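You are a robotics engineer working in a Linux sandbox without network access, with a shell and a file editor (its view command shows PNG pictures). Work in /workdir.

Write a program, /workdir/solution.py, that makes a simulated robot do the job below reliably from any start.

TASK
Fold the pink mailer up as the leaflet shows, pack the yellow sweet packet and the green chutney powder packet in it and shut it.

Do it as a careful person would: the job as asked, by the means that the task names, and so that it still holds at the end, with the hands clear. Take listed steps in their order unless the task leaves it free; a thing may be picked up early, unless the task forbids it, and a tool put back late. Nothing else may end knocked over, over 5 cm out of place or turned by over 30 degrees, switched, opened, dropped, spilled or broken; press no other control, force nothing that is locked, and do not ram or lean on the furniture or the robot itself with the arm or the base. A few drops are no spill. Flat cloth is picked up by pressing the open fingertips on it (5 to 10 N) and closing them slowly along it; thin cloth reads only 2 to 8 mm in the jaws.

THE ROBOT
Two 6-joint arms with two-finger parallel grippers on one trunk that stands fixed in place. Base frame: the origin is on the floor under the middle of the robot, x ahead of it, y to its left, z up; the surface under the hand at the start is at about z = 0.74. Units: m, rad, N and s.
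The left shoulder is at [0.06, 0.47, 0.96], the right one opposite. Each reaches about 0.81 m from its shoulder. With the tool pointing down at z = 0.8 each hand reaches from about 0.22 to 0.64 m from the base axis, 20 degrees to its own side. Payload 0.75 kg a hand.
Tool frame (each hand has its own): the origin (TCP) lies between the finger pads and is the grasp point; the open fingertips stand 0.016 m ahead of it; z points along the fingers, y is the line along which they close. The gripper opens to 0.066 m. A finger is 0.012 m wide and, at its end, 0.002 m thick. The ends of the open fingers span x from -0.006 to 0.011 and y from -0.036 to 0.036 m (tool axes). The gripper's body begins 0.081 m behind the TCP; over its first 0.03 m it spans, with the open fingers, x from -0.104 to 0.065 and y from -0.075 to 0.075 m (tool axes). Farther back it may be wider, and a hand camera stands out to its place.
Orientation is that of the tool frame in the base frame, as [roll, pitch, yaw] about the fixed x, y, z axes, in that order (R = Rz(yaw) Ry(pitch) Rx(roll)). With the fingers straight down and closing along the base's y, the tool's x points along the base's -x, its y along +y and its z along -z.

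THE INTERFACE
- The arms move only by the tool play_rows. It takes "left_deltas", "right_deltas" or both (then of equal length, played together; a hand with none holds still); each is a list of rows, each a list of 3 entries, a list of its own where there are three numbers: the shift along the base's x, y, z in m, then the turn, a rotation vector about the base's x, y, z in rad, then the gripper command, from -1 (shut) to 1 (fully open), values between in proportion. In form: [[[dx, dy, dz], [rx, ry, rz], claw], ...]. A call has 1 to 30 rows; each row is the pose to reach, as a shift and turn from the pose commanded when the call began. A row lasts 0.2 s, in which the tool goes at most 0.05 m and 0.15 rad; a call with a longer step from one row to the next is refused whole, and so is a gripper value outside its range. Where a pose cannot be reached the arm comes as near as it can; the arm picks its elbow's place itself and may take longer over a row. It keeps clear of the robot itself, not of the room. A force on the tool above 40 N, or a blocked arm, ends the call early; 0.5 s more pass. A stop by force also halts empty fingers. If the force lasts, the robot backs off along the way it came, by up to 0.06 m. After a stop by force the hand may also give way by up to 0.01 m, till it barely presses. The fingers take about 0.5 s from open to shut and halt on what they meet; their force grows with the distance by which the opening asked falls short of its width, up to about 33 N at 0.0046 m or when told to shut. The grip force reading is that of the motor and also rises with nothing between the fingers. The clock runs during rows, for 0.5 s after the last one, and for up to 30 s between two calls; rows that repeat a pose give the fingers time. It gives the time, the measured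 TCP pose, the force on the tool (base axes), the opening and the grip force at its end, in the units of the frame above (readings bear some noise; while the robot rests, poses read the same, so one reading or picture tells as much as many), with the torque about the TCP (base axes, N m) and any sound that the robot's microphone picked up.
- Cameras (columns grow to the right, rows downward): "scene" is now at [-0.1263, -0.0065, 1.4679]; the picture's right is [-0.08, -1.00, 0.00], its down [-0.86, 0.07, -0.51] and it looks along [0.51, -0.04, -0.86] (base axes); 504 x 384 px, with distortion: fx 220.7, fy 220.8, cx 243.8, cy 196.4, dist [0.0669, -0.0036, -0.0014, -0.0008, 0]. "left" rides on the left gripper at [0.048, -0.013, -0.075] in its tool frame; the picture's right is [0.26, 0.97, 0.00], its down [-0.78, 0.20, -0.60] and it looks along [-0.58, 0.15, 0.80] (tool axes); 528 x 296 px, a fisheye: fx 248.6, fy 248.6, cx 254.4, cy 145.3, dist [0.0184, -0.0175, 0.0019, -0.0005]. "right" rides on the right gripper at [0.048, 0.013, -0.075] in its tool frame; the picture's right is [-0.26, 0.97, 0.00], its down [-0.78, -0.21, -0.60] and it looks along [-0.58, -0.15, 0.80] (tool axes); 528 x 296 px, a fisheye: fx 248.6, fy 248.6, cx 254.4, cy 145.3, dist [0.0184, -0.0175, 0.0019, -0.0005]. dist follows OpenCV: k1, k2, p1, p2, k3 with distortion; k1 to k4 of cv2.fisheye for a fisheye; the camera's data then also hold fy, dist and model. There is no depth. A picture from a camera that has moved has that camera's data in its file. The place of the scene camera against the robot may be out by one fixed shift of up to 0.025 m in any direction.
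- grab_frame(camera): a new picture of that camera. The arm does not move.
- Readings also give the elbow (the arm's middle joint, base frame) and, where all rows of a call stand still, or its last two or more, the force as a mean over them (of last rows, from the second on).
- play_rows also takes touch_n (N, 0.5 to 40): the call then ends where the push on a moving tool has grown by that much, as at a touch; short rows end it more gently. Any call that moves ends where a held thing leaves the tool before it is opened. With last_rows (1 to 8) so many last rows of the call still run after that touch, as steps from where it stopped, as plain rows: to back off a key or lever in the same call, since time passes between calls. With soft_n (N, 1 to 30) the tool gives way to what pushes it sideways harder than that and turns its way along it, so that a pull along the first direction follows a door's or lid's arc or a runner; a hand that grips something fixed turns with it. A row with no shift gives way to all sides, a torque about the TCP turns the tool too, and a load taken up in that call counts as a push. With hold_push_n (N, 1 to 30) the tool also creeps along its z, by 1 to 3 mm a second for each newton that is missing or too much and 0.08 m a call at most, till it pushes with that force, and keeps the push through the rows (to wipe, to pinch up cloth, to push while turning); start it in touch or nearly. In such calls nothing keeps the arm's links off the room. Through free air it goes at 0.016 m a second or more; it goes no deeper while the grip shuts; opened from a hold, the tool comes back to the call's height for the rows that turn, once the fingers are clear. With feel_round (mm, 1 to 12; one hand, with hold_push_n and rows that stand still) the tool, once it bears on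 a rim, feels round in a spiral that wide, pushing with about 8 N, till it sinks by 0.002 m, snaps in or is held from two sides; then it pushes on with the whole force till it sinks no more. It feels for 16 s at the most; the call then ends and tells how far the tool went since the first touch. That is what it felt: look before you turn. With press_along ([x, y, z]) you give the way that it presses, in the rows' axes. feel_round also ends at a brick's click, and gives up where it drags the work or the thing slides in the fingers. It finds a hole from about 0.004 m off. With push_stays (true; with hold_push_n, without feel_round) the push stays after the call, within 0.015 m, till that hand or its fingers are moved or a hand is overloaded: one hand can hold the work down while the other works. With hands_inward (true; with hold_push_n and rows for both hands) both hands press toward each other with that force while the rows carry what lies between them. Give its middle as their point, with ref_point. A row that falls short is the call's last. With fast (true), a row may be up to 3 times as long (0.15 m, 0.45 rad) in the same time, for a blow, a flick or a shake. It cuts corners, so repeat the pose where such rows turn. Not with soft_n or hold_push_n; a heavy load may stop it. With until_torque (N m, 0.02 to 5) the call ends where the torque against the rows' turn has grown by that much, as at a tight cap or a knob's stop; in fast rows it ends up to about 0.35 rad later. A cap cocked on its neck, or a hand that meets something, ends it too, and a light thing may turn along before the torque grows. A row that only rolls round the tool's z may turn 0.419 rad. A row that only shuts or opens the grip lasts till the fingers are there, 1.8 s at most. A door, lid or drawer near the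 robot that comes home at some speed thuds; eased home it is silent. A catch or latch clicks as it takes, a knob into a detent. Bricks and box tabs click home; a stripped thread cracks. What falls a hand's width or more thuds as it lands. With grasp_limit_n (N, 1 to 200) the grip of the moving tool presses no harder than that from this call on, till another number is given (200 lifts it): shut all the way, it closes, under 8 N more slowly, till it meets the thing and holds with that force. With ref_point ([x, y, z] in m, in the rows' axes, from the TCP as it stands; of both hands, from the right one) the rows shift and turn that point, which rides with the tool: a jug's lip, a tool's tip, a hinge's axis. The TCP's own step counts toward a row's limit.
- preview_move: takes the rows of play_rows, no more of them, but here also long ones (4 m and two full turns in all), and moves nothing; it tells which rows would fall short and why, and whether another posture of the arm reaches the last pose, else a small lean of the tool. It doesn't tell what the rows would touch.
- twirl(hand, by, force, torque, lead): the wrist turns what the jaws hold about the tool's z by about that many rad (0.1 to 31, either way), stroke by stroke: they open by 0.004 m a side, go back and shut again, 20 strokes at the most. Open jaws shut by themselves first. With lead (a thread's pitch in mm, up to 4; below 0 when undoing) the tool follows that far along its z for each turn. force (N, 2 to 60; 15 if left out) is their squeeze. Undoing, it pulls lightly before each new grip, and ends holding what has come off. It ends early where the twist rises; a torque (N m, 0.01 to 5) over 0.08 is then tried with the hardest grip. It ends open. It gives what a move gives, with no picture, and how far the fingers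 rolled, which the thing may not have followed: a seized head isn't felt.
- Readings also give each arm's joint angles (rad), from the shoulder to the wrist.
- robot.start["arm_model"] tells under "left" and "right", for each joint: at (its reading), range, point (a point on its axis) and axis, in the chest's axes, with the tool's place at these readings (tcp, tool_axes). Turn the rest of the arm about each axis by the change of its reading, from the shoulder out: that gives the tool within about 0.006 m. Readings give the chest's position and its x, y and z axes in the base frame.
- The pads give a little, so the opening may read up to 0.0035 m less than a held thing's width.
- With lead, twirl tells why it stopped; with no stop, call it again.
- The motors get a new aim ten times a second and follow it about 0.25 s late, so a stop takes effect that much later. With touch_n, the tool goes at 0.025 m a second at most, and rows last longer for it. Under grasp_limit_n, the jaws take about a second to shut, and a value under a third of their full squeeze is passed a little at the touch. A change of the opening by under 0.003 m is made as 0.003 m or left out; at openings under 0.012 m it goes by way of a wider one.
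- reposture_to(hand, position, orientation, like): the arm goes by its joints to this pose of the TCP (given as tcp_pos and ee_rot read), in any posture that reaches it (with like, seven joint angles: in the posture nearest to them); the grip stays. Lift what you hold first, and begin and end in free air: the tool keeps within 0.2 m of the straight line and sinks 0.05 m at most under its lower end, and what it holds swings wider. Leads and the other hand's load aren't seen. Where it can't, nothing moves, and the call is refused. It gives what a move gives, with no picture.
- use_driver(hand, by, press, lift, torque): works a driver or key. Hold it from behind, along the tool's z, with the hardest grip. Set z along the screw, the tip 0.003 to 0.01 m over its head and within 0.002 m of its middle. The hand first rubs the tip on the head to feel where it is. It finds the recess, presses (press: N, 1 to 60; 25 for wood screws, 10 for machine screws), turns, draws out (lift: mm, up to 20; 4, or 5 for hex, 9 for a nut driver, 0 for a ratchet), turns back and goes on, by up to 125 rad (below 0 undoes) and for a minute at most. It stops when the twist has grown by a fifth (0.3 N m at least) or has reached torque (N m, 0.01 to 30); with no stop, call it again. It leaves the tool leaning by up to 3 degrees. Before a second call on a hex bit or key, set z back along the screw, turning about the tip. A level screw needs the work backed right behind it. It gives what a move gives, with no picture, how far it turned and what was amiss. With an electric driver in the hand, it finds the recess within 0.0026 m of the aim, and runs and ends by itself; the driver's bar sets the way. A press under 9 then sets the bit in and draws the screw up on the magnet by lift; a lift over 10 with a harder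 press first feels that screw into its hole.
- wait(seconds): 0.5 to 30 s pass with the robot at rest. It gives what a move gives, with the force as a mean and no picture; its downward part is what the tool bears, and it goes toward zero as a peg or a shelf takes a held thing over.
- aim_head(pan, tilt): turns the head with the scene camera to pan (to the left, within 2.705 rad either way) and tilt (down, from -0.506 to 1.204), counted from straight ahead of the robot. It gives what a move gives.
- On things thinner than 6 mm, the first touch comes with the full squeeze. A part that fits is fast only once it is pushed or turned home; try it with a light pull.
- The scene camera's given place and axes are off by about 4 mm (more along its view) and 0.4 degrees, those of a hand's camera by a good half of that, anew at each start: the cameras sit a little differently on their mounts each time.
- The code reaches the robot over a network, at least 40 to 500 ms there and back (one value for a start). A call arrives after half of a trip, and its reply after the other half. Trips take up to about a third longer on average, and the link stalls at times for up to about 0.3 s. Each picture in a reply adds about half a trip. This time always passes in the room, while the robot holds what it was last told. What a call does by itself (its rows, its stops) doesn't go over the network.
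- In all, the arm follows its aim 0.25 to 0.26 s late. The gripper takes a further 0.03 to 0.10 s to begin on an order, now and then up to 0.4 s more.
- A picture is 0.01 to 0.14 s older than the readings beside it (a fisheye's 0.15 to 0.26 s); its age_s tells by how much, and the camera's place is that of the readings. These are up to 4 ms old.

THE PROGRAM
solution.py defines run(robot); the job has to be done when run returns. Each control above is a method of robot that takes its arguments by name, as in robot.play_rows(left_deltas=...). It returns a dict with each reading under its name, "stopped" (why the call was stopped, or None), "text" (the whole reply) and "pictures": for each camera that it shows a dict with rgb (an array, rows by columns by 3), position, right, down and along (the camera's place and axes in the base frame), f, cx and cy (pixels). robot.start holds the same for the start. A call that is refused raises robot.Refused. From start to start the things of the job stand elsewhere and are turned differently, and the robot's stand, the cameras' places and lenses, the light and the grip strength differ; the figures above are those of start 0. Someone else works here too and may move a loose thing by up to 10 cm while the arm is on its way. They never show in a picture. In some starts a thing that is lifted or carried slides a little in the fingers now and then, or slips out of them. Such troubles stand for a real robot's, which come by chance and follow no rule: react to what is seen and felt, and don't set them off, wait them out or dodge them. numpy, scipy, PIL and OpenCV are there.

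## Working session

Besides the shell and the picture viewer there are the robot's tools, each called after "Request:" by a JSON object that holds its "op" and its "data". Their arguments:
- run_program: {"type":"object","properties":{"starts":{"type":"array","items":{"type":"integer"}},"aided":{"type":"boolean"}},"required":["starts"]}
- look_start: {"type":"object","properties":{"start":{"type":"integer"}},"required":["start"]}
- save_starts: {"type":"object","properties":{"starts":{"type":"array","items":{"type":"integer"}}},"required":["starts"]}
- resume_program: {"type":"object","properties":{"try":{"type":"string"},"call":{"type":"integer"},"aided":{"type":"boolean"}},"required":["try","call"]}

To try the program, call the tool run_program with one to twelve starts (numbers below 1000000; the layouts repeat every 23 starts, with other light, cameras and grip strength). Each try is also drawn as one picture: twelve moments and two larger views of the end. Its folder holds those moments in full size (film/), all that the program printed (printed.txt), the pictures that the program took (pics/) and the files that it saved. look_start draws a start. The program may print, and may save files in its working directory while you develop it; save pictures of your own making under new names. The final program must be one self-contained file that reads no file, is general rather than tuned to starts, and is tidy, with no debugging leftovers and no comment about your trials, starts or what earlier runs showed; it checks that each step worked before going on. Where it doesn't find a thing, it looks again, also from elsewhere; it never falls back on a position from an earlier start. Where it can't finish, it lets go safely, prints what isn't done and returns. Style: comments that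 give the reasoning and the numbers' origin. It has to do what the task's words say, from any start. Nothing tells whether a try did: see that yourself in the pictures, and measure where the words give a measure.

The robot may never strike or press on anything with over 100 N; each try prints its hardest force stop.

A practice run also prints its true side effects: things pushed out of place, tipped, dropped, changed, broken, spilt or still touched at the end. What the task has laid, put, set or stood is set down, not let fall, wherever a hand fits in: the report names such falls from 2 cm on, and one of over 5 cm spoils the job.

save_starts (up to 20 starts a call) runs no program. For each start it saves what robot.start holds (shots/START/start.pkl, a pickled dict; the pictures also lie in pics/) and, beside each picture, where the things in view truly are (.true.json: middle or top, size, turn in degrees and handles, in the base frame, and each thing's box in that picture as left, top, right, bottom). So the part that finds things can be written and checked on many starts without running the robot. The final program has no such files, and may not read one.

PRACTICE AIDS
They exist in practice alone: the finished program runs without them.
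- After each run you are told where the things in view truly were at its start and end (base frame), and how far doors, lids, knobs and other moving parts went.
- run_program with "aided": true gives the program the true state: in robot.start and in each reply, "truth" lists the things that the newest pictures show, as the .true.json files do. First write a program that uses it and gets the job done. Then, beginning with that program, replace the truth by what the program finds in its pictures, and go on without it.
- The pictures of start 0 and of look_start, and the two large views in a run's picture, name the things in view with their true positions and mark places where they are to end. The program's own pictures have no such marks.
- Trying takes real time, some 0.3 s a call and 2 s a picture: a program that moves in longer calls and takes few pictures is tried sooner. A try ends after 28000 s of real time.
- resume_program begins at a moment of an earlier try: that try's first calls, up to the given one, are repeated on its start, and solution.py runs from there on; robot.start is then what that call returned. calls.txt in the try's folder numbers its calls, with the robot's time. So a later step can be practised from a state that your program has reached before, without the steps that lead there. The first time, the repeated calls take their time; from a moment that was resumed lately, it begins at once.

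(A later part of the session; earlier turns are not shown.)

Request:
{"op": "run_program", "data": {"starts": [2,9,10,19,0,14], "aided": true}}

```text
start 2: the program ran to its end; ended at 1035 s after 444 calls; force stops 0; side effects: none; picture: runs/059_start2/film.png
truly, at the start (base frame, m): pink mailer middle [0.318, 0.007, 0.741], turned -122.0 degrees; yellow sweet packet middle [0.423, 0.277, 0.751], turned 49.0 degrees; pink mailer inside top [0.321, 0.005, 0.743], turned -122.0 degrees; green chutney powder packet middle [0.418, -0.259, 0.749], turned 66.0 degrees; pink mailer left front ear middle [0.304, 0.148, 0.741], turned to -0.0 degrees (shut 90.0, open 0.0); pink mailer left outer wall middle [0.383, 0.111, 0.741], turned to -0.0 degrees (shut 90.0, open 0.0); pink mailer left wall top middle [0.401, 0.141, 0.741], turned to 0.0 degrees (shut 90.0, open 0.0); pink mailer right outer wall middle [0.253, -0.097, 0.741], turned to -0.0 degrees (shut 90.0, open 0.0); pink mailer left inner wall middle [0.419, 0.17, 0.741], turned to 0.0 degrees (shut 90.0, open 0.0); pink mailer right wall top middle [0.235, -0.127, 0.741], turned to 0.0 degrees (shut 90.0, open 0.0); pink mailer right back ear middle [0.332, -0.134, 0.741], turned to 0.0 degrees (shut 90.0, open 0.0); pink mailer front wall middle [0.244, 0.053, 0.741], turned to 0.0 degrees (shut 90.0, open 0.0); pink mailer right inner wall middle [0.217, -0.156, 0.741], turned to 0.0 degrees (shut 90.0, open 0.0); pink mailer right front ear middle [0.185, -0.043, 0.741], turned to -0.0 degrees (shut 90.0, open 0.0); pink mailer left back ear middle [0.451, 0.057, 0.741], turned to 0.0 degrees (shut 90.0, open 0.0); pink mailer back wall middle [0.393, -0.039, 0.741], turned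 to -0.0 degrees (shut 90.0, open 0.0)
truly, at the end (base frame, m): pink mailer right wall top middle [0.388, -0.089, 0.804], turned to 91.0 degrees (shut 90.0, open 0.0); pink mailer left wall top middle [0.381, 0.086, 0.804], turned to 92.0 degrees (shut 90.0, open 0.0); pink mailer right outer wall middle [0.388, -0.093, 0.773], turned to 89.6 degrees (shut 90.0, open 0.0); pink mailer left outer wall middle [0.381, 0.089, 0.773], turned to 89.6 degrees (shut 90.0, open 0.0); pink mailer right inner wall middle [0.387, -0.085, 0.773], turned to 88.3 degrees (shut 90.0, open 0.0); pink mailer left inner wall middle [0.381, 0.082, 0.773], turned to 87.4 degrees (shut 90.0, open 0.0); pink mailer lid middle [0.385, -0.002, 0.802], turned to 91.2 degrees (shut 90.0, open 0.0); pink mailer front wall middle [0.327, -0.004, 0.773], turned to 89.2 degrees (shut 90.0, open 0.0); leaflet middle [0.702, 0.035, 0.873], turned -90.0 degrees
truly, parts that move: pink mailer left front ear turns from 90 (shut) to 0 (open) degrees: -0 at the start, -50 to 152.9 on the way, 89.5 at the end; pink mailer left outer wall turns from 90 (shut) to 0 (open) degrees: -0 at the start, -0 to 90.5 on the way, 89.6 at the end; pink mailer left wall top turns from 90 (shut) to 0 (open) degrees: 0 at the start, 0 to 97.9 on the way, 92 at the end; pink mailer right outer wall turns from 90 (shut) to 0 (open) degrees: -0 at the start, -0.1 to 90.6 on the way, 89.6 at the end; pink mailer left inner wall turns from 90 (shut) to 0 (open) degrees: 0 at the start, 0 to 108.7 on the way, 87.4 at the end; pink mailer right wall top turns from 90 (shut) to 0 (open) degrees: 0 at the start, 0 to 99.2 on the way, 91 at the end; pink mailer right back ear turns from 90 (shut) to 0 (open) degrees: 0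 at the start, -53.4 to 144 on the way, 89.5 at the end; pink mailer front wall turns from 90 (shut) to 0 (open) degrees: 0 at the start, 0 to 152.2 on the way, 89.2 at the end
Trying to pack the left packet: the yellow packet is not in the jaws.
done {'lfe': 90, 'low': 90, 'lwt': 92, 'row': 90, 'liw': 87, 'rwt': 91, 'rbe': 90, 'fw': 89, 'riw': 88, 'rfe': 90, 'lbe': 90, 'bw': 91, 'rw': 89, 'l': 91, 'f': 88, 'lw': 89}

start 9: the program ran to its end; ended at 850 s after 372 calls; force stops 0; side effects: none; picture: runs/059_start9/film.png
truly, at the start (base frame, m): pink mailer middle [0.254, 0.083, 0.741], turned -98.0 degrees; yellow sweet packet middle [0.389, 0.328, 0.751], turned 18.0 degrees; pink mailer inside top [0.258, 0.083, 0.743], turned -98.0 degrees; green chutney powder packet middle [0.392, -0.147, 0.749], turned 76.0 degrees; pink mailer left inner wall middle [0.282, 0.273, 0.741], turned to 0.0 degrees (shut 90.0, open 0.0); pink mailer right back ear middle [0.323, -0.041, 0.741], turned to 0.0 degrees (shut 90.0, open 0.0); pink mailer right outer wall middle [0.236, -0.038, 0.741], turned to -0.0 degrees (shut 90.0, open 0.0); pink mailer left wall top middle [0.277, 0.239, 0.741], turned to 0.0 degrees (shut 90.0, open 0.0); pink mailer left back ear middle [0.356, 0.182, 0.741], turned to 0.0 degrees (shut 90.0, open 0.0); pink mailer right wall top middle [0.231, -0.072, 0.741], turned to 0.0 degrees (shut 90.0, open 0.0); pink mailer back wall middle [0.341, 0.07, 0.741], turned to -0.0 degrees (shut 90.0, open 0.0); pink mailer left lid wing middle [0.442, 0.159, 0.741], turned to 0.0 degrees (shut 90.0, open 0.0); pink mailer right inner wall middle [0.226, -0.106, 0.741], turned to 0.0 degrees (shut 90.0, open 0.0); pink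 mailer left outer wall middle [0.272, 0.205, 0.741], turned to -0.0 degrees (shut 90.0, open 0.0); pink mailer right lid wing middle [0.412, -0.044, 0.741], turned to 0.0 degrees (shut 90.0, open 0.0); pink mailer right front ear middle [0.152, -0.015, 0.741], turned to -0.0 degrees (shut 90.0, open 0.0)
truly, at the end (base frame, m): pink mailer middle [0.406, -0.054, 0.741], turned -89.0 degrees; yellow sweet packet middle [0.594, 0.376, 0.751], turned -180.0 degrees; pink mailer inside top [0.41, -0.054, 0.743], turned -89.0 degrees; green chutney powder packet middle [0.592, -0.223, 0.749], turned -180.0 degrees; pink mailer right inner wall middle [0.408, -0.18, 0.818], turned to 29.3 degrees (shut 90.0, open 0.0); pink mailer left inner wall middle [0.404, 0.096, 0.823], turned to 1.0 degrees (shut 90.0, open 0.0); pink mailer right wall top middle [0.408, -0.192, 0.786], turned to 44.0 degrees (shut 90.0, open 0.0); pink mailer right lid wing middle [0.479, -0.155, 0.859], turned to 0.1 degrees (shut 90.0, open 0.0); pink mailer left wall top middle [0.404, 0.079, 0.793], turned to 8.2 degrees (shut 90.0, open 0.0); pink mailer left lid wing middle [0.472, 0.05, 0.859], turned to 10.3 degrees (shut 90.0, open 0.0); pink mailer right outer wall middle [0.408, -0.168, 0.762], turned to 40.7 degrees (shut 90.0, open 0.0); pink mailer right front ear middle [0.376, -0.14, 0.772], turned to 93.6 degrees (shut 90.0, open 0.0); pink mailer right back ear middle [0.443, -0.14, 0.775], turned to 90.4 degrees (shut 90.0, open 0.0); pink mailer left outer wall middle [0.405, 0.057, 0.766], turned to 50.8 degrees (shut 90.0, open 0.0); pink mailer left front ear middle [0.374, 0.033, 0.772], turned to 90.2 degrees (shut 90.0, open 0.0); pink mailer left back ear middle [0.44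, 0.035, 0.775], turned to 88.5 degrees (shut 90.0, open 0.0)
truly, parts that move: pink mailer left inner wall turns from 90 (shut) to 0 (open) degrees: 0 at the start, 0 to 12.7 on the way, 1 at the end; pink mailer right back ear turns from 90 (shut) to 0 (open) degrees: 0 at the start, -53.9 to 151.6 on the way, 90.4 at the end; pink mailer right outer wall turns from 90 (shut) to 0 (open) degrees: -0 at the start, -0.1 to 91.1 on the way, 40.7 at the end; pink mailer left wall top turns from 90 (shut) to 0 (open) degrees: 0 at the start, 0 to 19.4 on the way, 8.2 at the end; pink mailer left back ear turns from 90 (shut) to 0 (open) degrees: 0 at the start, -51.8 to 148.4 on the way, 88.5 at the end; pink mailer right wall top turns from 90 (shut) to 0 (open) degrees: 0 at the start, 0 to 77 on the way, 44 at the end; pink mailer back wall turns from 90 (shut) to 0 (open) degrees: -0 at the start, -0 to 154.7 on the way, 75.5 at the end; pink mailer left lid wing turns from 90 (shut) to 0 (open) degrees: 0 at the start, 0 to 34.1 on the way, 10.3 at the end
Trying to crease the sides: an inner wall has not stayed bent.
Trying to crease the sides: an inner wall has not stayed bent.
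Trying to crease the sides: an inner wall has not stayed bent.
Trying to crease the sides: an inner wall has not stayed bent.
FAILED 11 crease the sides crease the sides

start 10: the program ran to its end; ended at 937 s after 428 calls; force stops 0; side effects: none; picture: runs/059_start10/film.png
truly, at the start (base frame, m): pink mailer middle [0.34, 0.121, 0.741], turned -67.0 degrees; yellow sweet packet middle [0.287, 0.404, 0.751], turned -135.0 degrees; pink mailer inside top [0.343, 0.123, 0.743], turned -67.0 degrees; green chutney powder packet middle [0.303, -0.111, 0.749], turned 85.0 degrees; pink mailer left lid wing middle [0.46, 0.285, 0.741], turned to 0.0 degrees (shut 90.0, open 0.0); pink mailer left back ear middle [0.375, 0.259, 0.741], turned to 0.0 degrees (shut 90.0, open 0.0); pink mailer left inner wall middle [0.264, 0.297, 0.741], turned to 0.0 degrees (shut 90.0, open 0.0); pink mailer right front ear middle [0.304, -0.016, 0.741], turned to -0.0 degrees (shut 90.0, open 0.0); pink mailer left wall top middle [0.278, 0.266, 0.741], turned to 0.0 degrees (shut 90.0, open 0.0); pink mailer front wall middle [0.259, 0.087, 0.741], turned to 0.0 degrees (shut 90.0, open 0.0); pink mailer left outer wall middle [0.291, 0.234, 0.741], turned to -0.0 degrees (shut 90.0, open 0.0); pink mailer right outer wall middle [0.388, 0.009, 0.741], turned to -0.0 degrees (shut 90.0, open 0.0); pink mailer right wall top middle [0.402, -0.023, 0.741], turned to 0.0 degrees (shut 90.0, open 0.0); pink mailer right inner wall middle [0.415, -0.055, 0.741], turned to 0.0 degrees (shut 90.0, open 0.0); pink mailer lid middle [0.5, 0.19, 0.741], turned to -0.0 degrees (shut 90.0, open 0.0); pink mailer right back ear middle [0.464, 0.052, 0.741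], turned to 0.0 degrees (shut 90.0, open 0.0)
truly, at the end (base frame, m): pink mailer left wall top middle [0.389, 0.147, 0.804], turned to 91.5 degrees (shut 90.0, open 0.0); pink mailer right wall top middle [0.394, -0.028, 0.804], turned to 91.0 degrees (shut 90.0, open 0.0); pink mailer left outer wall middle [0.389, 0.15, 0.773], turned to 89.6 degrees (shut 90.0, open 0.0); pink mailer right outer wall middle [0.394, -0.032, 0.773], turned to 89.6 degrees (shut 90.0, open 0.0); pink mailer left inner wall middle [0.389, 0.143, 0.773], turned to 87.8 degrees (shut 90.0, open 0.0); pink mailer right inner wall middle [0.394, -0.024, 0.773], turned to 88.4 degrees (shut 90.0, open 0.0); pink mailer lid middle [0.392, 0.059, 0.802], turned to 91.2 degrees (shut 90.0, open 0.0); pink mailer front wall middle [0.335, 0.058, 0.773], turned to 89.2 degrees (shut 90.0, open 0.0); leaflet middle [0.763, 0.067, 0.873], turned -93.0 degrees
truly, parts that move: pink mailer left lid wing turns from 90 (shut) to 0 (open) degrees: 0 at the start, 0 to 91.9 on the way, 89 at the end; pink mailer left back ear turns from 90 (shut) to 0 (open) degrees: 0 at the start, -51.6 to 150.5 on the way, 89.5 at the end; pink mailer left inner wall turns from 90 (shut) to 0 (open) degrees: 0 at the start, 0 to 107.9 on the way, 87.8 at the end; pink mailer right front ear turns from 90 (shut) to 0 (open) degrees: -0 at the start, -59.2 to 154.1 on the way, 89.5 at the end; pink mailer left wall top turns from 90 (shut) to 0 (open) degrees: 0 at the start, 0 to 98.3 on the way, 91.5 at the end; pink mailer front wall turns from 90 (shut) to 0 (open) degrees: 0 at the start, 0 to 155.3 on the way, 89.2 at the end; pink mailer left outer wall turns from 90 (shut) to 0 (open) degrees: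 -0 at the start, -0 to 90.6 on the way, 89.6 at the end; pink mailer right outer wall turns from 90 (shut) to 0 (open) degrees: -0 at the start, -0.1 to 90.7 on the way, 89.6 at the end
Trying to pack the right packet: the green packet has moved.
done {'lw': 89, 'lbe': 90, 'liw': 88, 'rfe': 90, 'lwt': 92, 'fw': 89, 'low': 90, 'row': 90, 'rwt': 91, 'riw': 88, 'l': 91, 'rbe': 90, 'lfe': 90, 'bw': 91, 'f': 88, 'rw': 89}

start 19: the program ran to its end; ended at 975 s after 458 calls; force stops 1, the hardest at 40 N; side effects: none; picture: runs/059_start19/film.png
truly, at the start (base frame, m): pink mailer middle [0.31, -0.066, 0.741], turned -71.0 degrees; yellow sweet packet middle [0.584, 0.202, 0.751], turned 71.0 degrees; pink mailer inside top [0.314, -0.065, 0.743], turned -71.0 degrees; green chutney powder packet middle [0.597, -0.267, 0.749], turned -38.0 degrees; pink mailer right inner wall middle [0.372, -0.248, 0.741], turned to 0.0 degrees (shut 90.0, open 0.0); pink mailer right wall top middle [0.361, -0.215, 0.741], turned to 0.0 degrees (shut 90.0, open 0.0); pink mailer right outer wall middle [0.35, -0.182, 0.741], turned to -0.0 degrees (shut 90.0, open 0.0); pink mailer left back ear middle [0.356, 0.068, 0.741], turned to 0.0 degrees (shut 90.0, open 0.0); pink mailer right back ear middle [0.429, -0.145, 0.741], turned to 0.0 degrees (shut 90.0, open 0.0); pink mailer left wall top middle [0.259, 0.082, 0.741], turned to 0.0 degrees (shut 90.0, open 0.0); pink mailer left inner wall middle [0.248, 0.115, 0.741], turned to 0.0 degrees (shut 90.0, open 0.0); pink mailer right front ear middle [0.265, -0.201, 0.741], turned to -0.0 degrees (shut 90.0, open 0.0); pink mailer left outer wall middle [0.271, 0.049, 0.741], turned to -0.0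 degrees (shut 90.0, open 0.0); pink mailer left lid wing middle [0.442, 0.087, 0.741], turned to 0.0 degrees (shut 90.0, open 0.0); pink mailer back wall middle [0.394, -0.038, 0.741], turned to -0.0 degrees (shut 90.0, open 0.0); pink mailer right lid wing middle [0.509, -0.107, 0.741], turned to 0.0 degrees (shut 90.0, open 0.0)
truly, at the end (base frame, m): pink mailer left wall top middle [0.39, 0.094, 0.805], turned to 89.8 degrees (shut 90.0, open 0.0); pink mailer right wall top middle [0.39, -0.081, 0.804], turned to 90.9 degrees (shut 90.0, open 0.0); pink mailer left outer wall middle [0.39, 0.098, 0.773], turned to 89.6 degrees (shut 90.0, open 0.0); pink mailer right outer wall middle [0.39, -0.084, 0.773], turned to 89.6 degrees (shut 90.0, open 0.0); pink mailer left inner wall middle [0.39, 0.091, 0.774], turned to 89.6 degrees (shut 90.0, open 0.0); pink mailer right inner wall middle [0.39, -0.077, 0.773], turned to 88.5 degrees (shut 90.0, open 0.0); pink mailer lid middle [0.391, 0.007, 0.802], turned to 91.3 degrees (shut 90.0, open 0.0); pink mailer front wall middle [0.333, 0.006, 0.773], turned to 89.2 degrees (shut 90.0, open 0.0); leaflet middle [0.76, 0.028, 0.873], turned -92.0 degrees
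truly, parts that move: pink mailer right inner wall turns from 90 (shut) to 0 (open) degrees: 0 at the start, 0 to 107.9 on the way, 88.5 at the end; pink mailer right wall top turns from 90 (shut) to 0 (open) degrees: 0 at the start, 0 to 98.9 on the way, 90.9 at the end; pink mailer right outer wall turns from 90 (shut) to 0 (open) degrees: -0 at the start, -0.1 to 90.6 on the way, 89.6 at the end; pink mailer left back ear turns from 90 (shut) to 0 (open) degrees: 0 at the start, -51.7 to 152.7 on the way, 89.5 at the end; pink mailer right back ear turns from 90 (shut) to 0 (open) degrees: 0 at the start, -53.9 to 148.8 on the way, 89.5 at the end; pink mailer left wall top turns from 90 (shut) to 0 (open) degrees: 0 at the start, 0 to 98 on the way, 89.8 at the end; pink mailer left inner wall turns from 90 (shut) to 0 (open) degrees: 0 at the start, 0 to 110.2 on the way, 89.6 at the end; pink mailer right front ear turns from 90 (shut) to 0 (open) degrees: -0 at the start, -67.3 to 154.7 on the way, 89.5 at the end
Trying to fold the front wall: stopped in row 13 (left hand): the force on the tool passed its limit at 40 N (the readings are from after the stop); the commanded pose is now the measured one.
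done {'riw': 88, 'rwt': 91, 'row': 90, 'lbe': 90, 'rbe': 90, 'lwt': 90, 'liw': 90, 'rfe': 90, 'low': 90, 'lw': 89, 'bw': 91, 'rw': 89, 'fw': 89, 'l': 91, 'f': 88, 'lfe': 90}

start 0: the program ran to its end; ended at 1068 s after 428 calls; force stops 0; side effects: none; picture: runs/059_start0/film.png
truly, at the start (base frame, m): pink mailer middle [0.264, 0.007, 0.741], turned -75.0 degrees; yellow sweet packet middle [0.51, 0.197, 0.751], turned 143.0 degrees; pink mailer inside top [0.268, 0.008, 0.743], turned -75.0 degrees; green chutney powder packet middle [0.473, -0.266, 0.749], turned -167.0 degrees; pink mailer right wall top middle [0.305, -0.145, 0.741], turned to 0.0 degrees (shut 90.0, open 0.0); pink mailer right inner wall middle [0.314, -0.178, 0.741], turned to 0.0 degrees (shut 90.0, open 0.0); pink mailer right outer wall middle [0.296, -0.111, 0.741], turned to -0.0 degrees (shut 90.0, open 0.0); pink mailer right back ear middle [0.377, -0.079, 0.741], turned to 0.0 degrees (shut 90.0, open 0.0); pink mailer right front ear middle [0.21, -0.124, 0.741], turned to -0.0 degrees (shut 90.0, open 0.0); pink mailer left outer wall middle [0.232, 0.126, 0.741], turned to -0.0 degrees (shut 90.0, open 0.0); pink mailer left back ear middle [0.318, 0.138, 0.741], turned to 0.0 degrees (shut 90.0, open 0.0); pink mailer right lid wing middle [0.46, -0.046, 0.741], turned to 0.0 degrees (shut 90.0, open 0.0); pink mailer back wall middle [0.349, 0.03, 0.741], turned to -0.0 degrees (shut 90.0, open 0.0); pink mailer left wall top middle [0.223, 0.159, 0.741], turned to 0.0 degrees (shut 90.0, open 0.0); pink mailer front wall middle [0.179, -0.016, 0.741], turned to 0.0 degrees (shut 90.0, open 0.0); pink mailer left inner wall middle [0.214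, 0.192, 0.741], turned to 0.0 degrees (shut 90.0, open 0.0)
truly, at the end (base frame, m): pink mailer left wall top middle [0.387, 0.086, 0.805], turned to 86.7 degrees (shut 90.0, open 0.0); pink mailer right wall top middle [0.39, -0.089, 0.805], turned to 90.2 degrees (shut 90.0, open 0.0); pink mailer left outer wall middle [0.387, 0.09, 0.773], turned to 89.6 degrees (shut 90.0, open 0.0); pink mailer right outer wall middle [0.39, -0.092, 0.773], turned to 89.6 degrees (shut 90.0, open 0.0); pink mailer left inner wall middle [0.387, 0.082, 0.774], turned to 92.7 degrees (shut 90.0, open 0.0); pink mailer right inner wall middle [0.39, -0.085, 0.774], turned to 89.2 degrees (shut 90.0, open 0.0); pink mailer lid middle [0.389, -0.001, 0.802], turned to 91.2 degrees (shut 90.0, open 0.0); pink mailer front wall middle [0.332, -0.002, 0.773], turned to 89.2 degrees (shut 90.0, open 0.0); leaflet middle [0.704, -0.004, 0.873], turned -86.0 degrees
truly, parts that move: pink mailer right wall top turns from 90 (shut) to 0 (open) degrees: 0 at the start, 0 to 99.5 on the way, 90.2 at the end; pink mailer right inner wall turns from 90 (shut) to 0 (open) degrees: 0 at the start, 0 to 108.4 on the way, 89.2 at the end; pink mailer right outer wall turns from 90 (shut) to 0 (open) degrees: -0 at the start, -4.5 to 90.9 on the way, 89.6 at the end; pink mailer right back ear turns from 90 (shut) to 0 (open) degrees: 0 at the start, -53.6 to 144.2 on the way, 89.5 at the end; pink mailer right front ear turns from 90 (shut) to 0 (open) degrees: -0 at the start, -44.9 to 154.4 on the way, 89.5 at the end; pink mailer left outer wall turns from 90 (shut) to 0 (open) degrees: -0 at the start, -0.1 to 91 on the way, 89.6 at the end; pink mailer left back ear turns from 90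 (shut) to 0 (open) degrees: 0 at the start, -51.7 to 146.4 on the way, 89.5 at the end; pink mailer right lid wing turns from 90 (shut) to 0 (open) degrees: 0 at the start, 0 to 93.1 on the way, 89 at the end
Trying to make room: the yellow packet has moved.
done {'rwt': 90, 'riw': 89, 'row': 90, 'rbe': 90, 'rfe': 90, 'low': 90, 'lbe': 90, 'rw': 89, 'bw': 91, 'lwt': 87, 'fw': 89, 'liw': 93, 'lw': 89, 'lfe': 90, 'l': 91, 'f': 88}

start 14: the program ran to its end; ended at 1047 s after 494 calls; force stops 2, the hardest at 40 N; side effects: none; picture: runs/059_start14/film.png
truly, at the start (base frame, m): pink mailer middle [0.258, -0.065, 0.741], turned -91.0 degrees; yellow sweet packet middle [0.482, 0.192, 0.751], turned -113.0 degrees; pink mailer inside top [0.262, -0.065, 0.743], turned -91.0 degrees; green chutney powder packet middle [0.477, -0.303, 0.749], turned -134.0 degrees; pink mailer left back ear middle [0.346, 0.046, 0.741], turned to 0.0 degrees (shut 90.0, open 0.0); pink mailer left outer wall middle [0.26, 0.057, 0.741], turned to -0.0 degrees (shut 90.0, open 0.0); pink mailer left wall top middle [0.26, 0.092, 0.741], turned to 0.0 degrees (shut 90.0, open 0.0); pink mailer left lid wing middle [0.434, 0.035, 0.741], turned to 0.0 degrees (shut 90.0, open 0.0); pink mailer left inner wall middle [0.261, 0.126, 0.741], turned to 0.0 degrees (shut 90.0, open 0.0); pink mailer back wall middle [0.346, -0.066, 0.741], turned to -0.0 degrees (shut 90.0, open 0.0); pink mailer right back ear middle [0.344, -0.179, 0.741], turned to 0.0 degrees (shut 90.0, open 0.0); pink mailer right wall top middle [0.256, -0.223, 0.741], turned to 0.0 degrees (shut 90.0, open 0.0); pink mailer right inner wall middle [0.256, -0.257, 0.741], turned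 to 0.0 degrees (shut 90.0, open 0.0); pink mailer lid middle [0.433, -0.067, 0.741], turned to -0.0 degrees (shut 90.0, open 0.0); pink mailer right outer wall middle [0.257, -0.188, 0.741], turned to -0.0 degrees (shut 90.0, open 0.0); pink mailer left front ear middle [0.173, 0.048, 0.741], turned to -0.0 degrees (shut 90.0, open 0.0)
truly, at the end (base frame, m): pink mailer left wall top middle [0.392, 0.078, 0.805], turned to 88.7 degrees (shut 90.0, open 0.0); pink mailer right wall top middle [0.395, -0.097, 0.804], turned to 91.2 degrees (shut 90.0, open 0.0); pink mailer left outer wall middle [0.392, 0.081, 0.773], turned to 89.6 degrees (shut 90.0, open 0.0); pink mailer right outer wall middle [0.395, -0.101, 0.773], turned to 89.6 degrees (shut 90.0, open 0.0); pink mailer left inner wall middle [0.393, 0.074, 0.774], turned to 90.6 degrees (shut 90.0, open 0.0); pink mailer right inner wall middle [0.395, -0.094, 0.773], turned to 88.1 degrees (shut 90.0, open 0.0); pink mailer lid middle [0.394, -0.01, 0.802], turned to 91.2 degrees (shut 90.0, open 0.0); pink mailer front wall middle [0.337, -0.011, 0.773], turned to 89.2 degrees (shut 90.0, open 0.0); leaflet middle [0.699, 0.022, 0.873], turned -90.0 degrees
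truly, parts that move: pink mailer left back ear turns from 90 (shut) to 0 (open) degrees: 0 at the start, -52.4 to 139.9 on the way, 89.5 at the end; pink mailer left outer wall turns from 90 (shut) to 0 (open) degrees: -0 at the start, -0.1 to 90.5 on the way, 89.6 at the end; pink mailer left wall top turns from 90 (shut) to 0 (open) degrees: 0 at the start, -0.4 to 98.2 on the way, 88.7 at the end; pink mailer left lid wing turns from 90 (shut) to 0 (open) degrees: 0 at the start, 0 to 92.5 on the way, 89 at the end; pink mailer left inner wall turns from 90 (shut) to 0 (open) degrees: 0 at the start, 0 to 109 on the way, 90.6 at the end; pink mailer back wall turns from 90 (shut) to 0 (open) degrees: -0 at the start, -0 to 154.9 on the way, 91.2 at the end; pink mailer right back ear turns from 90 (shut) to 0 (open) degrees: 0 at the start, -54.3 to 143.8 on the way, 89.5 at the end; pink mailer right wall top turns from 90 (shut) to 0 (open) degrees: 0 at the start, 0 to 99 on the way, 91.2 at the end
Trying to fold the front wall: stopped in row 1 (left hand): the force on the tool passed its limit at 40 N (the readings are from after the stop); the commanded pose is now the measured one.
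Trying to fold the front wall: stopped in row 7 (left hand): the force on the tool passed its limit at 40 N (the readings are from after the stop); the commanded pose is now the measured one.
done {'lbe': 90, 'low': 90, 'lwt': 89, 'lw': 89, 'liw': 91, 'bw': 91, 'rbe': 90, 'rwt': 91, 'riw': 88, 'l': 91, 'row': 90, 'lfe': 90, 'rfe': 90, 'rw': 89, 'fw': 89, 'f': 88}
```

```bash
cd /workdir; awk '/^== 10/,0' runs/059_start9/log.txt | head -44 | cut -c1-230; echo; awk '/^== 11/,/^== 12/' runs/059_start0/log.txt | cut -c1-230
```

```text
== 10 raise the left side @273 t=635
274 raise_side:8 R(-22,-24,134) e(-2,-2,-1) F5 g0 L(-1,195,68) e(-1,1,-1) F3 g66 
275 hold:2 R(-7,-26,14) e(-2,-4,0) F4 g0 
276 hold:3 R(-5,-23,3) e(0,-1,1) F22 g0 
277 LOOK (390.5,4.6,0.8) err(-0.2,1.0,-0.2) bw76 l-1 f4/0 lw10 rw4/0 lbe92/88 rbe95/91 fw90 rfe94 lfe94/90 row50 rwt12 riw5 mis 47/3909 0.1s 
278 scoop:8 L(0,192,22) e(0,-1,-0) F1 g66 
279 scoop:10 L(-2,193,8) e(-2,-1,2) F11 g66 
280 scoop:16 L(-1,192,7) e(-1,-1,2) F13 g55 R(-4,-23,3) e(0,-1,1) F24 g0 
281 scoop:19 L(-5,155,60) e(-5,-7,-0) F3 g54 R(-4,-23,3) e(0,-1,1) F26 g0 liw=13 rbe=90 row=50 lwt=14 low=24
282 scoop:22 L(1,173,58) e(1,1,-2) F5 g54 R(-4,-23,3) e(0,-1,1) F22 g0 liw=6 lwt=7 low=22
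283 raise_side:12 L(0,208,31) e(0,2,-3) F2 g66 liw=1 lwt=0 low=7
284 raise_side:14 L(1,177,34) e(1,1,-1) F2 g66 
285 raise_side:15 L(1,53,126) e(1,2,-1) F6 g66 liw=12 lwt=19 lbe=91 low=90
286 wait 10 M=(392,4,1)
287 raise_side:18 L(2,193,135) e(2,1,-3) F3 g66 liw=1 lwt=8 lbe=88
288 raise_side:19 R(-38,-139,149) e(2,1,-1) F3 g0 low=50 M=(392,5,1)
289 inspect:3 L(-10,214,151) e(0,-1,1) F2 g66 R(-10,-215,150) e(0,0,0) F4 g66 
293 LOOK (392.5,5.0,0.9) err(0.9,0.5,-0.1) bw76 l-1 f1 lw10 rw0 lbe92/88 rbe94/90 fw90 rfe94 lfe94/90 row51 rwt14 riw2 low51 lwt7 liw1 mis 10/20539 22/19693 46/4598 0.3s 
== 11 crease the sides @293 t=690
294 crease_sides:5 L(4,243,102) e(0,2,-3) F1 g49 R(2,-240,105) e(-2,1,0) F1 g49 
295 crease_sides:6 L(2,177,40) e(-2,1,-2) F2 g49 R(1,-175,41) e(-3,1,-1) F3 g49 
296 crease_sides:8 L(4,103,56) e(0,3,-2) F6 g49 R(2,-101,57) e(-2,-2,-2) F7 g49 liw=2 rbe=92 row=90 lwt=13 lbe=91 rwt=23 riw=5 low=90
297 crease_sides:9 L(16,100,46) e(12,17,-4) F10 g29 R(12,-90,57) e(8,-7,8) F20 g29 liw=1 rbe=104 row=91 lwt=8 lbe=92 rwt=73 riw=10 low=91 rfe=112 lfe=102 M=(400,4,2)
298 wait 8 rwt=75
299 crease_sides:11 L(6,159,48) e(2,1,2) F2 g48 R(6,-158,46) e(2,-1,1) F2 g48 rbe=90 row=49 lbe=88 rwt=49 riw=4 low=50 rfe=94 lfe=90 M=(396,-7,1)
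300 crease_sides:12 L(5,243,104) e(1,2,-1) F3 g48 R(6,-242,105) e(2,-1,1) F4 g48 rwt=44 riw=3 M=(396,-6,1)
301 inspect:3 L(-9,215,150) e(1,0,0) F2 g64 R(-9,-215,150) e(1,0,-0) F3 g65 
305 LOOK (397.2,-6.1,1.0) err(1.6,0.3,-0.1) bw79/76 l-0 f2 lw10 rw0 lbe92/88 rbe93 fw90 rfe94 lfe94/90 row48 rwt29/44 riw22/3 low50 lwt1/8 liw9/1 mis 19/18463 12/21299 60/4279 1.8s 
PRINT Trying to crease the sides: an inner wall has not stayed bent.
310 LOOK (396.4,-6.3,0.9) err(0.7,0.2,-0.1) bw79/76 l-1 f2 lw10 rw0 lbe95/88 rbe94/90 fw90 rfe94 lfe94/90 row49 rwt30/44 riw18/3 low51 lwt4/8 liw5/1 mis 21/18555 10/21307 60/4272 0.3s 
312 step_aside:3 L(-89,408,251) e(1,1,1) F2 g64 R(-103,-391,251) e(0,1,1) F4 g65 
315 crease_sides:5 L(3,239,106) e(-1,-1,1) F1 g50 R(4,-242,104) e(0,-1,-1) F2 g50 
316 crease_sides:6 L(3,175,42) e(-1,0,0) F3 g50 R(5,-176,38) e(1,0,-3) F2 g50 
317 crease_sides:8 L(2,99,57) e(-2,-1,-2) F4 g50 R(2,-96,60) e(-2,3,1) F4 g47 row=85 lwt=9 lbe=90 rwt=60 riw=5 low=90 M=(396,-11,1)
318 crease_sides:9 L(12,93,44) e(8,11,-6) F7 g30 R(12,-89,54) e(8,-6,5) F11 g30 rbe=99 row=90 lwt=8 rwt=76 riw=24 M=(406,-15,2)
319 wait 8 rbe=98 rwt=77
320 crease_sides:11 L(4,156,46) e(0,-2,1) F4 g48 R(5,-157,47) e(1,0,1) F3 g48 rbe=90 row=41 lbe=88 rwt=69 riw=17 low=51 M=(400,-23,1)
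321 crease_sides:12 L(4,242,105) e(0,1,0) F3 g48 R(5,-238,105) e(1,3,1) F4 g48 rwt=44 riw=11 M=(400,-21,0)
322 inspect:3 L(-10,216,150) e(0,1,0) F2 g66 R(-11,-216,150) e(-1,-1,-0) F1 g64 
326 LOOK (401.4,-21.5,0.5) err(1.8,-0.0,0.1) bw81/76 l0 f1 lw11 rw0 lbe98/88 rbe99/90 fw90 rfe94 lfe94/90 row41 rwt47/44 riw9 low51 lwt2/8 liw8/1 mis 4/17492 11/21839 77/4249 1.8s 
PRINT Trying to crease the sides: an inner wall has not stayed bent.
331 LOOK (400.4,-21.5,0.6) err(0.8,-0.0,0.1) bw81/76 l-1 f1 lw10 rw1 lbe104/88 rbe97/90 fw90 rfe94 lfe94/90 row41 rwt47/44 riw8 low51 lwt2/8 liw6/1 mis 15/17416 10/21899 81/4256 0.3s 
333 step_aside:3 L(-97,423,250) e(-1,0,-0) F2 g66 R(-103,-377,250) e(2,1,0) F2 g64 
336 crease_sides:5 L(1,240,107) e(-3,-1,3) F2 g48 R(1,-241,104) e(-3,0,-0) F3 g50 

== 11 crease the sides @295 t=722
296 crease_sides:5 L(5,242,104) e(1,1,-1) F1 g48 R(4,-241,103) e(0,0,-1) F2 g48 
297 crease_sides:6 L(3,176,42) e(-1,1,0) F3 g48 R(2,-175,41) e(-2,1,-1) F3 g48 
298 crease_sides:8 L(4,101,58) e(0,2,-1) F6 g48 R(4,-101,56) e(0,-1,-2) F7 g48 rwt=18 riw=8 row=90 rbe=91 low=90 lbe=91 lwt=16 liw=8 M=(390,1,-0)
299 crease_sides:9 L(9,86,57) e(5,4,8) F19 g28 R(10,-88,56) e(6,-5,7) F16 g28 rwt=72 riw=12 row=91 rbe=103 rfe=106 low=91 lbe=103 lwt=72 liw=13 lfe=109 M=(395,0,0)
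300 wait 8 rwt=73 rfe=107 lwt=73
301 crease_sides:11 L(5,157,47) e(1,0,1) F1 g48 R(5,-156,46) e(1,1,1) F1 g48 rwt=42 riw=6 row=52 rbe=86 rfe=92 low=52 lbe=87 lwt=42 liw=7 lfe=92 M=(392,0,-1)
302 crease_sides:12 L(5,241,104) e(1,1,-0) F5 g48 R(4,-241,103) e(0,0,-2) F3 g48 
303 inspect:3 L(-10,215,151) e(0,0,1) F2 g66 R(-10,-215,150) e(0,0,-0) F3 g65 
307 LOOK (393.1,0.2,-0.9) err(0.9,0.2,0.1) bw77/74 l-0 f1 lw10 rw0 lbe93/87 rbe85 fw89 rfe92 lfe94 row52 rwt43 riw6 low52 lwt38/42 liw12/7 mis 12/19693 10/20053 396/4381 1.5s 
== 12 roll the sides in @307 t=757
```

```bash
cd /workdir && awk '/^== 13/,/^== 14/' runs/059_start2/log.txt | cut -c1-200; echo; awk '/^== 5/,/^== 6/' runs/059_start14/log.txt | cut -c1-170 | head -60
```

```text
== 13 pack the left packet @337 t=796
338 pick:3 L(614,307,76) e(-1,-1,1) F5 g66 
341 pick:11 L(592,305,30) e(1,-2,0) F1 g66 
343 pick:17 L(588,305,4) e(-3,-2,-0) F3 g66 
344 pick:18 L(590,307,3) e(-1,0,-1) F1 g52 Y=(589,308,180,11,0)
345 pack:6 L(588,306,38) e(-3,-1,-2) F3 g52 Y=(587,307,180,46,0)
  >> stopped in row 8 (left hand): the held thing left the tool; the commanded pose is now the measured one
349 pack:9 L(-28,172,84) e(-3,2,-1) F3 g0 Y=(523,240,-179,11,0)
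350 LOOK (398.7,-0.1,1.0) err(1.1,-0.7,-0.0) bw89 l1 f2 lw13 rw2 lbe78/90 rbe79/90 fw84/91 rfe80/90 lfe96/90 row89 rwt78/91 riw90 low89 lwt79/92 liw90 mis 179/4492 0.2s 
351 pack:11 L(-6,26,86) e(-1,-3,1) F6 g0 
PRINT Trying to pack the left packet: the yellow packet is not in the jaws.
354 withdraw:11 L(-25,27,152) e(-1,1,-2) F3 g8 
355 withdraw:13 L(-9,215,151) e(1,0,1) F3 g66 
358 LOOK (399.0,0.2,1.1) err(1.4,-0.5,0.1) bw89 l1 f1 lw12 rw1 lbe77/90 rbe78/90 fw90 rfe79/90 lfe96/90 row89 rwt75/91 riw90 low88 lwt78/92 liw90 mis 1/14188 2/15958 189/4507 1.6s 
361 pick:3 L(548,242,75) e(-1,3,0) F4 g66 
364 pick:11 L(527,240,31) e(2,1,1) F2 g66 
366 pick:17 L(525,240,4) e(0,1,-1) F2 g66 
367 pick:18 L(526,239,4) e(1,0,-0) F3 g52 
368 pack:6 L(524,239,39) e(-1,0,-1) F3 g52 Y=(521,240,180,46,0)
369 pack:9 L(-27,171,83) e(-2,1,-2) F2 g52 Y=(366,173,-178,89,0)
370 LOOK (398.3,-0.2,1.0) err(0.7,-0.8,0.0) bw89 l2 f1 lw12 rw1 lbe78/90 rbe79/90 fw83/91 rfe79/90 lfe96/90 row89 rwt75/91 riw90 low89 lwt77/92 liw90 mis 176/4489 0.2s 
371 pack:11 L(-7,30,82) e(-2,1,-3) F5 g52 Y=(388,32,-178,90,0)
372 pack:14 L(6,28,6) e(-3,-1,-0) F7 g52 M=(399,0,1) Y=(401,30,-178,14,0)
373 let_go:2 L(6,28,4) e(-3,-1,-2) F4 g56 Y=(401,30,-179,14,0)
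374 let_go:3 L(8,30,39) e(-1,1,-3) F2 g56 M=(399,2,0) Y=(401,31,-179,14,0)
375 pack:17 L(-14,148,120) e(1,-2,-0) F4 g64 
376 inspect:3 L(-8,215,150) e(2,0,-0) F3 g64 R(-10,-214,149) e(0,1,-1) F3 g66 
380 LOOK (399.6,2.1,0.3) err(1.0,0.5,-0.1) bw89 l1 f1 lw12 rw0 lbe77/90 rbe78/90 fw90 rfe81/90 lfe96/90 row88 rwt76/91 riw90 low88 lwt77/92 liw90 mis 273/14146 102/13958 276/4145 1.6s 
== 14 pack the right packet @380 t=870

== 5 fold the front wall @127 t=201
129 start_front_wall:7 L(-41,12,60) e(1,0,0) F4 g0 R(-81,-110,79) e(1,1,0) F3 g66 
130 hold:2 L(-42,13,12) e(0,1,-2) F4 g0 
131 hold:3 L(-40,11,3) e(2,-1,1) F25 g0 M=(390,-7,0)
132 LOOK (389.6,-6.2,0.4) err(-0.6,0.8,0.1) bw35 l-1 f-2 lw11 rw2 lbe-4/0 rbe-1 mis 228/6315 0.1s 
133 scoop:8 R(-82,-111,23) e(0,-1,0) F2 g66 
134 scoop:10 R(-81,-111,7) e(1,-1,2) F11 g66 
135 scoop:16 R(-81,-112,6) e(1,-1,2) F11 g53 L(-40,12,3) e(2,-1,1) F25 g0 
136 scoop:19 R(-81,-104,34) e(1,-1,-0) F10 g53 L(-40,12,3) e(2,-1,1) F27 g0 rfe=32
137 scoop:22 R(-80,-109,32) e(2,1,2) F3 g52 L(-40,12,3) e(2,-1,1) F23 g0 rfe=12
138 start_front_wall:11 R(-101,-130,31) e(0,-2,-1) F2 g65 
139 start_front_wall:13 R(-101,-79,30) e(0,0,-3) F2 g65 rfe=22
140 start_front_wall:14 R(-79,-82,51) e(1,-3,-1) F5 g66 rfe=28 fw=28
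141 wait 4 fw=29
142 start_front_wall:17 R(-99,-135,32) e(-1,-1,-2) F3 g65 rfe=14 fw=13 M=(391,-7,0)
143 start_front_wall:18 R(-96,-131,87) e(0,1,1) F3 g65 L(-44,14,27) e(-1,1,-0) F3 g0 M=(385,-2,-0)
144 fold_front_wall:12 L(28,20,30) e(3,2,2) F4 g0 l=-1
145 hold:2 L(28,20,15) e(3,2,1) F4 g0 
146 hold:3 L(29,19,3) e(4,1,1) F24 g0 
147 LOOK (385.4,-2.0,0.1) err(0.2,-0.1,0.4) bw33 l1 f-2 lw11 rw3/0 lbe-4/0 rbe0 fw12 rfe16 lfe2 mis 254/6534 0.1s 
148 fold_front_wall:14 R(-103,-38,53) e(-1,0,-0) F3 g50 
149 fold_front_wall:15 R(-99,-38,8) e(1,0,1) F1 g50 M=(386,-2,-0)
150 fold_front_wall:16 R(-86,-39,20) e(0,-1,-2) F5 g51 fw=25
151 fold_front_wall:17 R(-16,-39,52) e(4,-1,4) F10 g23 low=1 rwt=4 row=-5 rfe=13 fw=118 M=(388,-3,1) tilt=1
  >> stopped in row 1 (left hand): the force on the tool passed its limit at 40 N (the readings are from after the stop); the commanded pose is now the measured one
152 fold_front_wall:18 R(-15,-40,51) e(-15,-2,23) F1 g22 low=0 bw=37 rwt=1 l=0 row=0 rfe=9 fw=75 M=(426,3,5)
PRINT Trying to fold the front wall: stopped in row 1 (left hand): the force on the tool passed its limit at 40 N (the readings are from after the stop); the commanded po
155 withdraw:11 L(35,56,131) e(-1,0,1) F2 g7 bw=39 fw=65 M=(436,5,7)
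157 withdraw:13 L(-10,214,150) e(0,-1,0) F3 g66 
158 withdraw:11 R(-25,-67,131) e(0,0,1) F3 g30 fw=59 M=(437,5,7)
159 withdraw:13 R(-10,-216,152) e(0,-1,2) F2 g63 
162 LOOK (437.9,5.3,6.8) err(0.7,0.5,0.2) bw37 l1 f0 lw14 rw2 lbe-0 rbe-0 fw59 rfe10 lfe0 mis 578/24944 1850/23030 256/5973 3.6s 
166 fold_front_wall:12 L(26,18,28) e(1,0,-0) F4 g0 
167 hold:2 L(27,18,15) e(2,0,1) F3 g0 
168 hold:3 L(27,18,3) e(2,0,1) F24 g0 M=(437,4,7)
169 LOOK (439.4,5.0,6.7) err(2.2,1.1,0.1) bw33/39 l4/-0 f-0 lw17/14 rw-1 lbe-0 rbe-0 fw57 rfe-4/9 lfe1 mis 218/5282 0.1s 
170 fold_front_wall:14 R(-80,-38,89) e(-2,0,-1) F4 g40 lwt=0
171 fold_front_wall:15 R(-75,-38,44) e(1,0,1) F2 g40 
172 fold_front_wall:16 R(-47,-42,50) e(10,-4,1) F5 g35 fw=83
  >> stopped in row 7 (left hand): the force on the tool passed its limit at 40 N (the readings are from after the stop); the commanded pose is now the measured one
173 fold_front_wall:17 R(-19,-41,48) e(3,-3,-1) F3 g22 bw=40 rfe=4 fw=112 M=(445,7,8)
PRINT Trying to fold the front wall: stopped in row 7 (left hand): the force on the tool passed its limit at 40 N (the readings are from after the stop); the commanded po
176 withdraw:11 L(27,59,131) e(1,0,1) F2 g8 lw=13 bw=47 l=1 rfe=9 fw=71 M=(474,21,16)
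178 withdraw:13 L(-10,215,152) e(0,0,2) F5 g66 
179 withdraw:11 R(-28,-69,131) e(1,-1,1) F3 g30 fw=61 M=(475,21,15)
180 withdraw:13 R(-9,-215,150) e(1,0,0) F5 g65 
183 LOOK (475.2,21.3,16.0) err(-0.1,0.6,0.5) bw46 l3 f0 lw14 rw3 lbe0 rbe0 fw61 rfe9 lfe0 mis 923/25266 3699/23359 363/5946 2.0s 
186 step_aside:3 L(-63,410,249) e(1,-2,-1) F3 g66 R(-285,-357,251) e(0,-1,1) F3 g65 
189 fold_front_wall:12 L(26,20,29) e(1,2,1) F4 g0 rw=2
190 hold:2 L(26,19,14) e(1,1,0) F5 g0 
191 hold:3 L(27,18,3) e(2,0,1) F18 g0 
192 LOOK (475.7,20.6,15.9) err(0.4,-0.1,0.4) bw38/47 l11/1 f-8/0 lw20/13 rw6/2 lbe0 rbe7/0 fw69/61 rfe4/9 lfe7/-0 mis 373/5168 0.1s 
193 fold_front_wall:14 R(-78,-38,92) e(-2,0,1) F4 g41 
194 fold_front_wall:15 R(-72,-38,44) e(2,0,1) F2 g41 
195 fold_front_wall:16 R(-46,-43,53) e(9,-5,3) F4 g34 fw=83
196 fold_front_wall:17 R(-13,-44,49) e(7,-6,1) F8 g22 low=1 rfe=1 fw=125
197 fold_front_wall:18 R(3,-43,33) e(3,-5,6) F17 g22 low=0 lfe=-27 rfe=-27 fw=147
198 settle:14 R(5,-42,30) e(5,-4,3) F15 g22 lfe=-39 rfe=-39 fw=150
199 settle:14 R(6,-43,27) e(6,-5,-0) F12 g21 lfe=-54 rfe=-54 fw=154
200 settle:14 R(4,-42,29) e(3,-4,1) F7 g21 lfe=-50 rfe=-50 fw=152
```

```bash
cd /workdir && awk '/^== 5/,/^== 6/' runs/059_start19/log.txt | cut -c1-170 | sed -n 12,26p; for r in 2 9 10 0; do awk '/^== 5/,/^== 6/' runs/059_start$r/log.txt | grep "fold_front_wall:1[678]" | cut -c1-150; done; for r in 2 9 10 19 0 14; do echo $r $(grep "^== \(5\|6\|11\|12\|13\|15\) " runs/059_start$r/log.txt | sed 's/== \([0-9]*\).*@\([0-9]*\).*/\1@\2/'); done
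```

```text
136 start_front_wall:13 R(-101,-81,30) e(0,-2,-2) F3 g64 rfe=22
137 start_front_wall:14 R(-82,-82,51) e(-2,-2,-1) F7 g65 rfe=26 fw=28
138 wait 4 
139 start_front_wall:17 R(-98,-134,34) e(0,0,-1) F4 g64 rfe=12 fw=13
140 start_front_wall:18 R(-96,-132,86) e(0,-1,-0) F2 g64 L(-43,15,25) e(-1,2,-2) F2 g0 M=(385,1,0)
141 fold_front_wall:12 L(27,20,28) e(2,2,-0) F4 g0 l=0
142 hold:2 L(28,20,14) e(3,2,0) F2 g0 
143 hold:3 L(29,19,4) e(4,1,2) F23 g0 M=(385,0,0)
144 LOOK (385.5,0.6,0.2) err(0.3,0.5,0.2) bw32/36 l4/-0 f-0 lw16 rw0 lbe-2 rbe4/0 fw12 rfe12 lfe1 mis 176/5595 0.1s 
145 fold_front_wall:14 R(-101,-39,54) e(0,-1,0) F4 g50 
146 fold_front_wall:15 R(-101,-37,8) e(-1,1,1) F3 g50 
147 fold_front_wall:16 R(-87,-38,22) e(0,0,-1) F5 g50 fw=26 M=(386,0,0)
  >> stopped in row 13 (left hand): the force on the tool passed its limit at 40 N (the readings are from after the stop); the commanded pose is now the measured one
148 fold_front_wall:17 R(-19,-40,49) e(2,-2,1) F1 g22 rwt=1 rfe=6 fw=105 M=(399,2,3)
PRINT Trying to fold the front wall: stopped in row 13 (left hand): the force on the tool passed its limit at 40 N (the readings are from after the stop); the commanded p
149 fold_front_wall:16 R(-88,-40,20) e(-2,-2,-3) F6 g50 fw=24
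150 fold_front_wall:17 R(-16,-38,50) e(5,0,1) F6 g21 low=1 fw=121 rfe=2 bw=36 M=(386,3,0)
151 fold_front_wall:18 R(0,-31,35) e(0,7,8) F13 g21 lfe=-18 low=0 fw=144 rfe=-19
161 fold_front_wall:16 R(-88,-39,20) e(-2,-1,-2) F7 g51 fw=23
162 fold_front_wall:17 R(-14,-40,48) e(7,-2,-0) F7 g22 lwt=0 rwt=1 low=1 rfe=1 fw=124 M=(389,3,0)
163 fold_front_wall:18 R(3,-41,32) e(3,-3,4) F20 g22 low=0 rfe=-29 lfe=-29 fw=148
149 fold_front_wall:16 R(-87,-39,21) e(0,-1,-1) F5 g50 fw=26
150 fold_front_wall:17 R(-15,-39,49) e(6,-1,0) F6 g22 rfe=2 fw=122 low=1 rwt=1 M=(389,57,1)
151 fold_front_wall:18 R(3,-40,33) e(3,-2,5) F21 g22 rfe=-26 fw=147 low=0 lfe=-26
163 fold_front_wall:16 R(-86,-39,20) e(0,-1,-3) F5 g52 fw=25
164 fold_front_wall:17 R(-19,-37,52) e(2,1,4) F10 g22 rwt=3 row=-4 rfe=12 low=1 bw=36 fw=117 M=(384,0,-0) tilt=1
165 fold_front_wall:18 R(0,-33,34) e(0,5,6) F12 g22 rwt=1 row=0 rfe=-20 low=0 fw=144 lfe=-19
2 5@126 6@164 11@281 12@293 13@337 15@400
9 5@138 6@176 11@293
10 5@126 6@164 11@281 12@293 13@333 15@384
19 5@124 6@183 11@322 12@334 13@374 15@414
0 5@140 6@178 11@295 12@307 13@344 15@384
14 5@127 6@210 11@360 12@372 13@410 15@450
```

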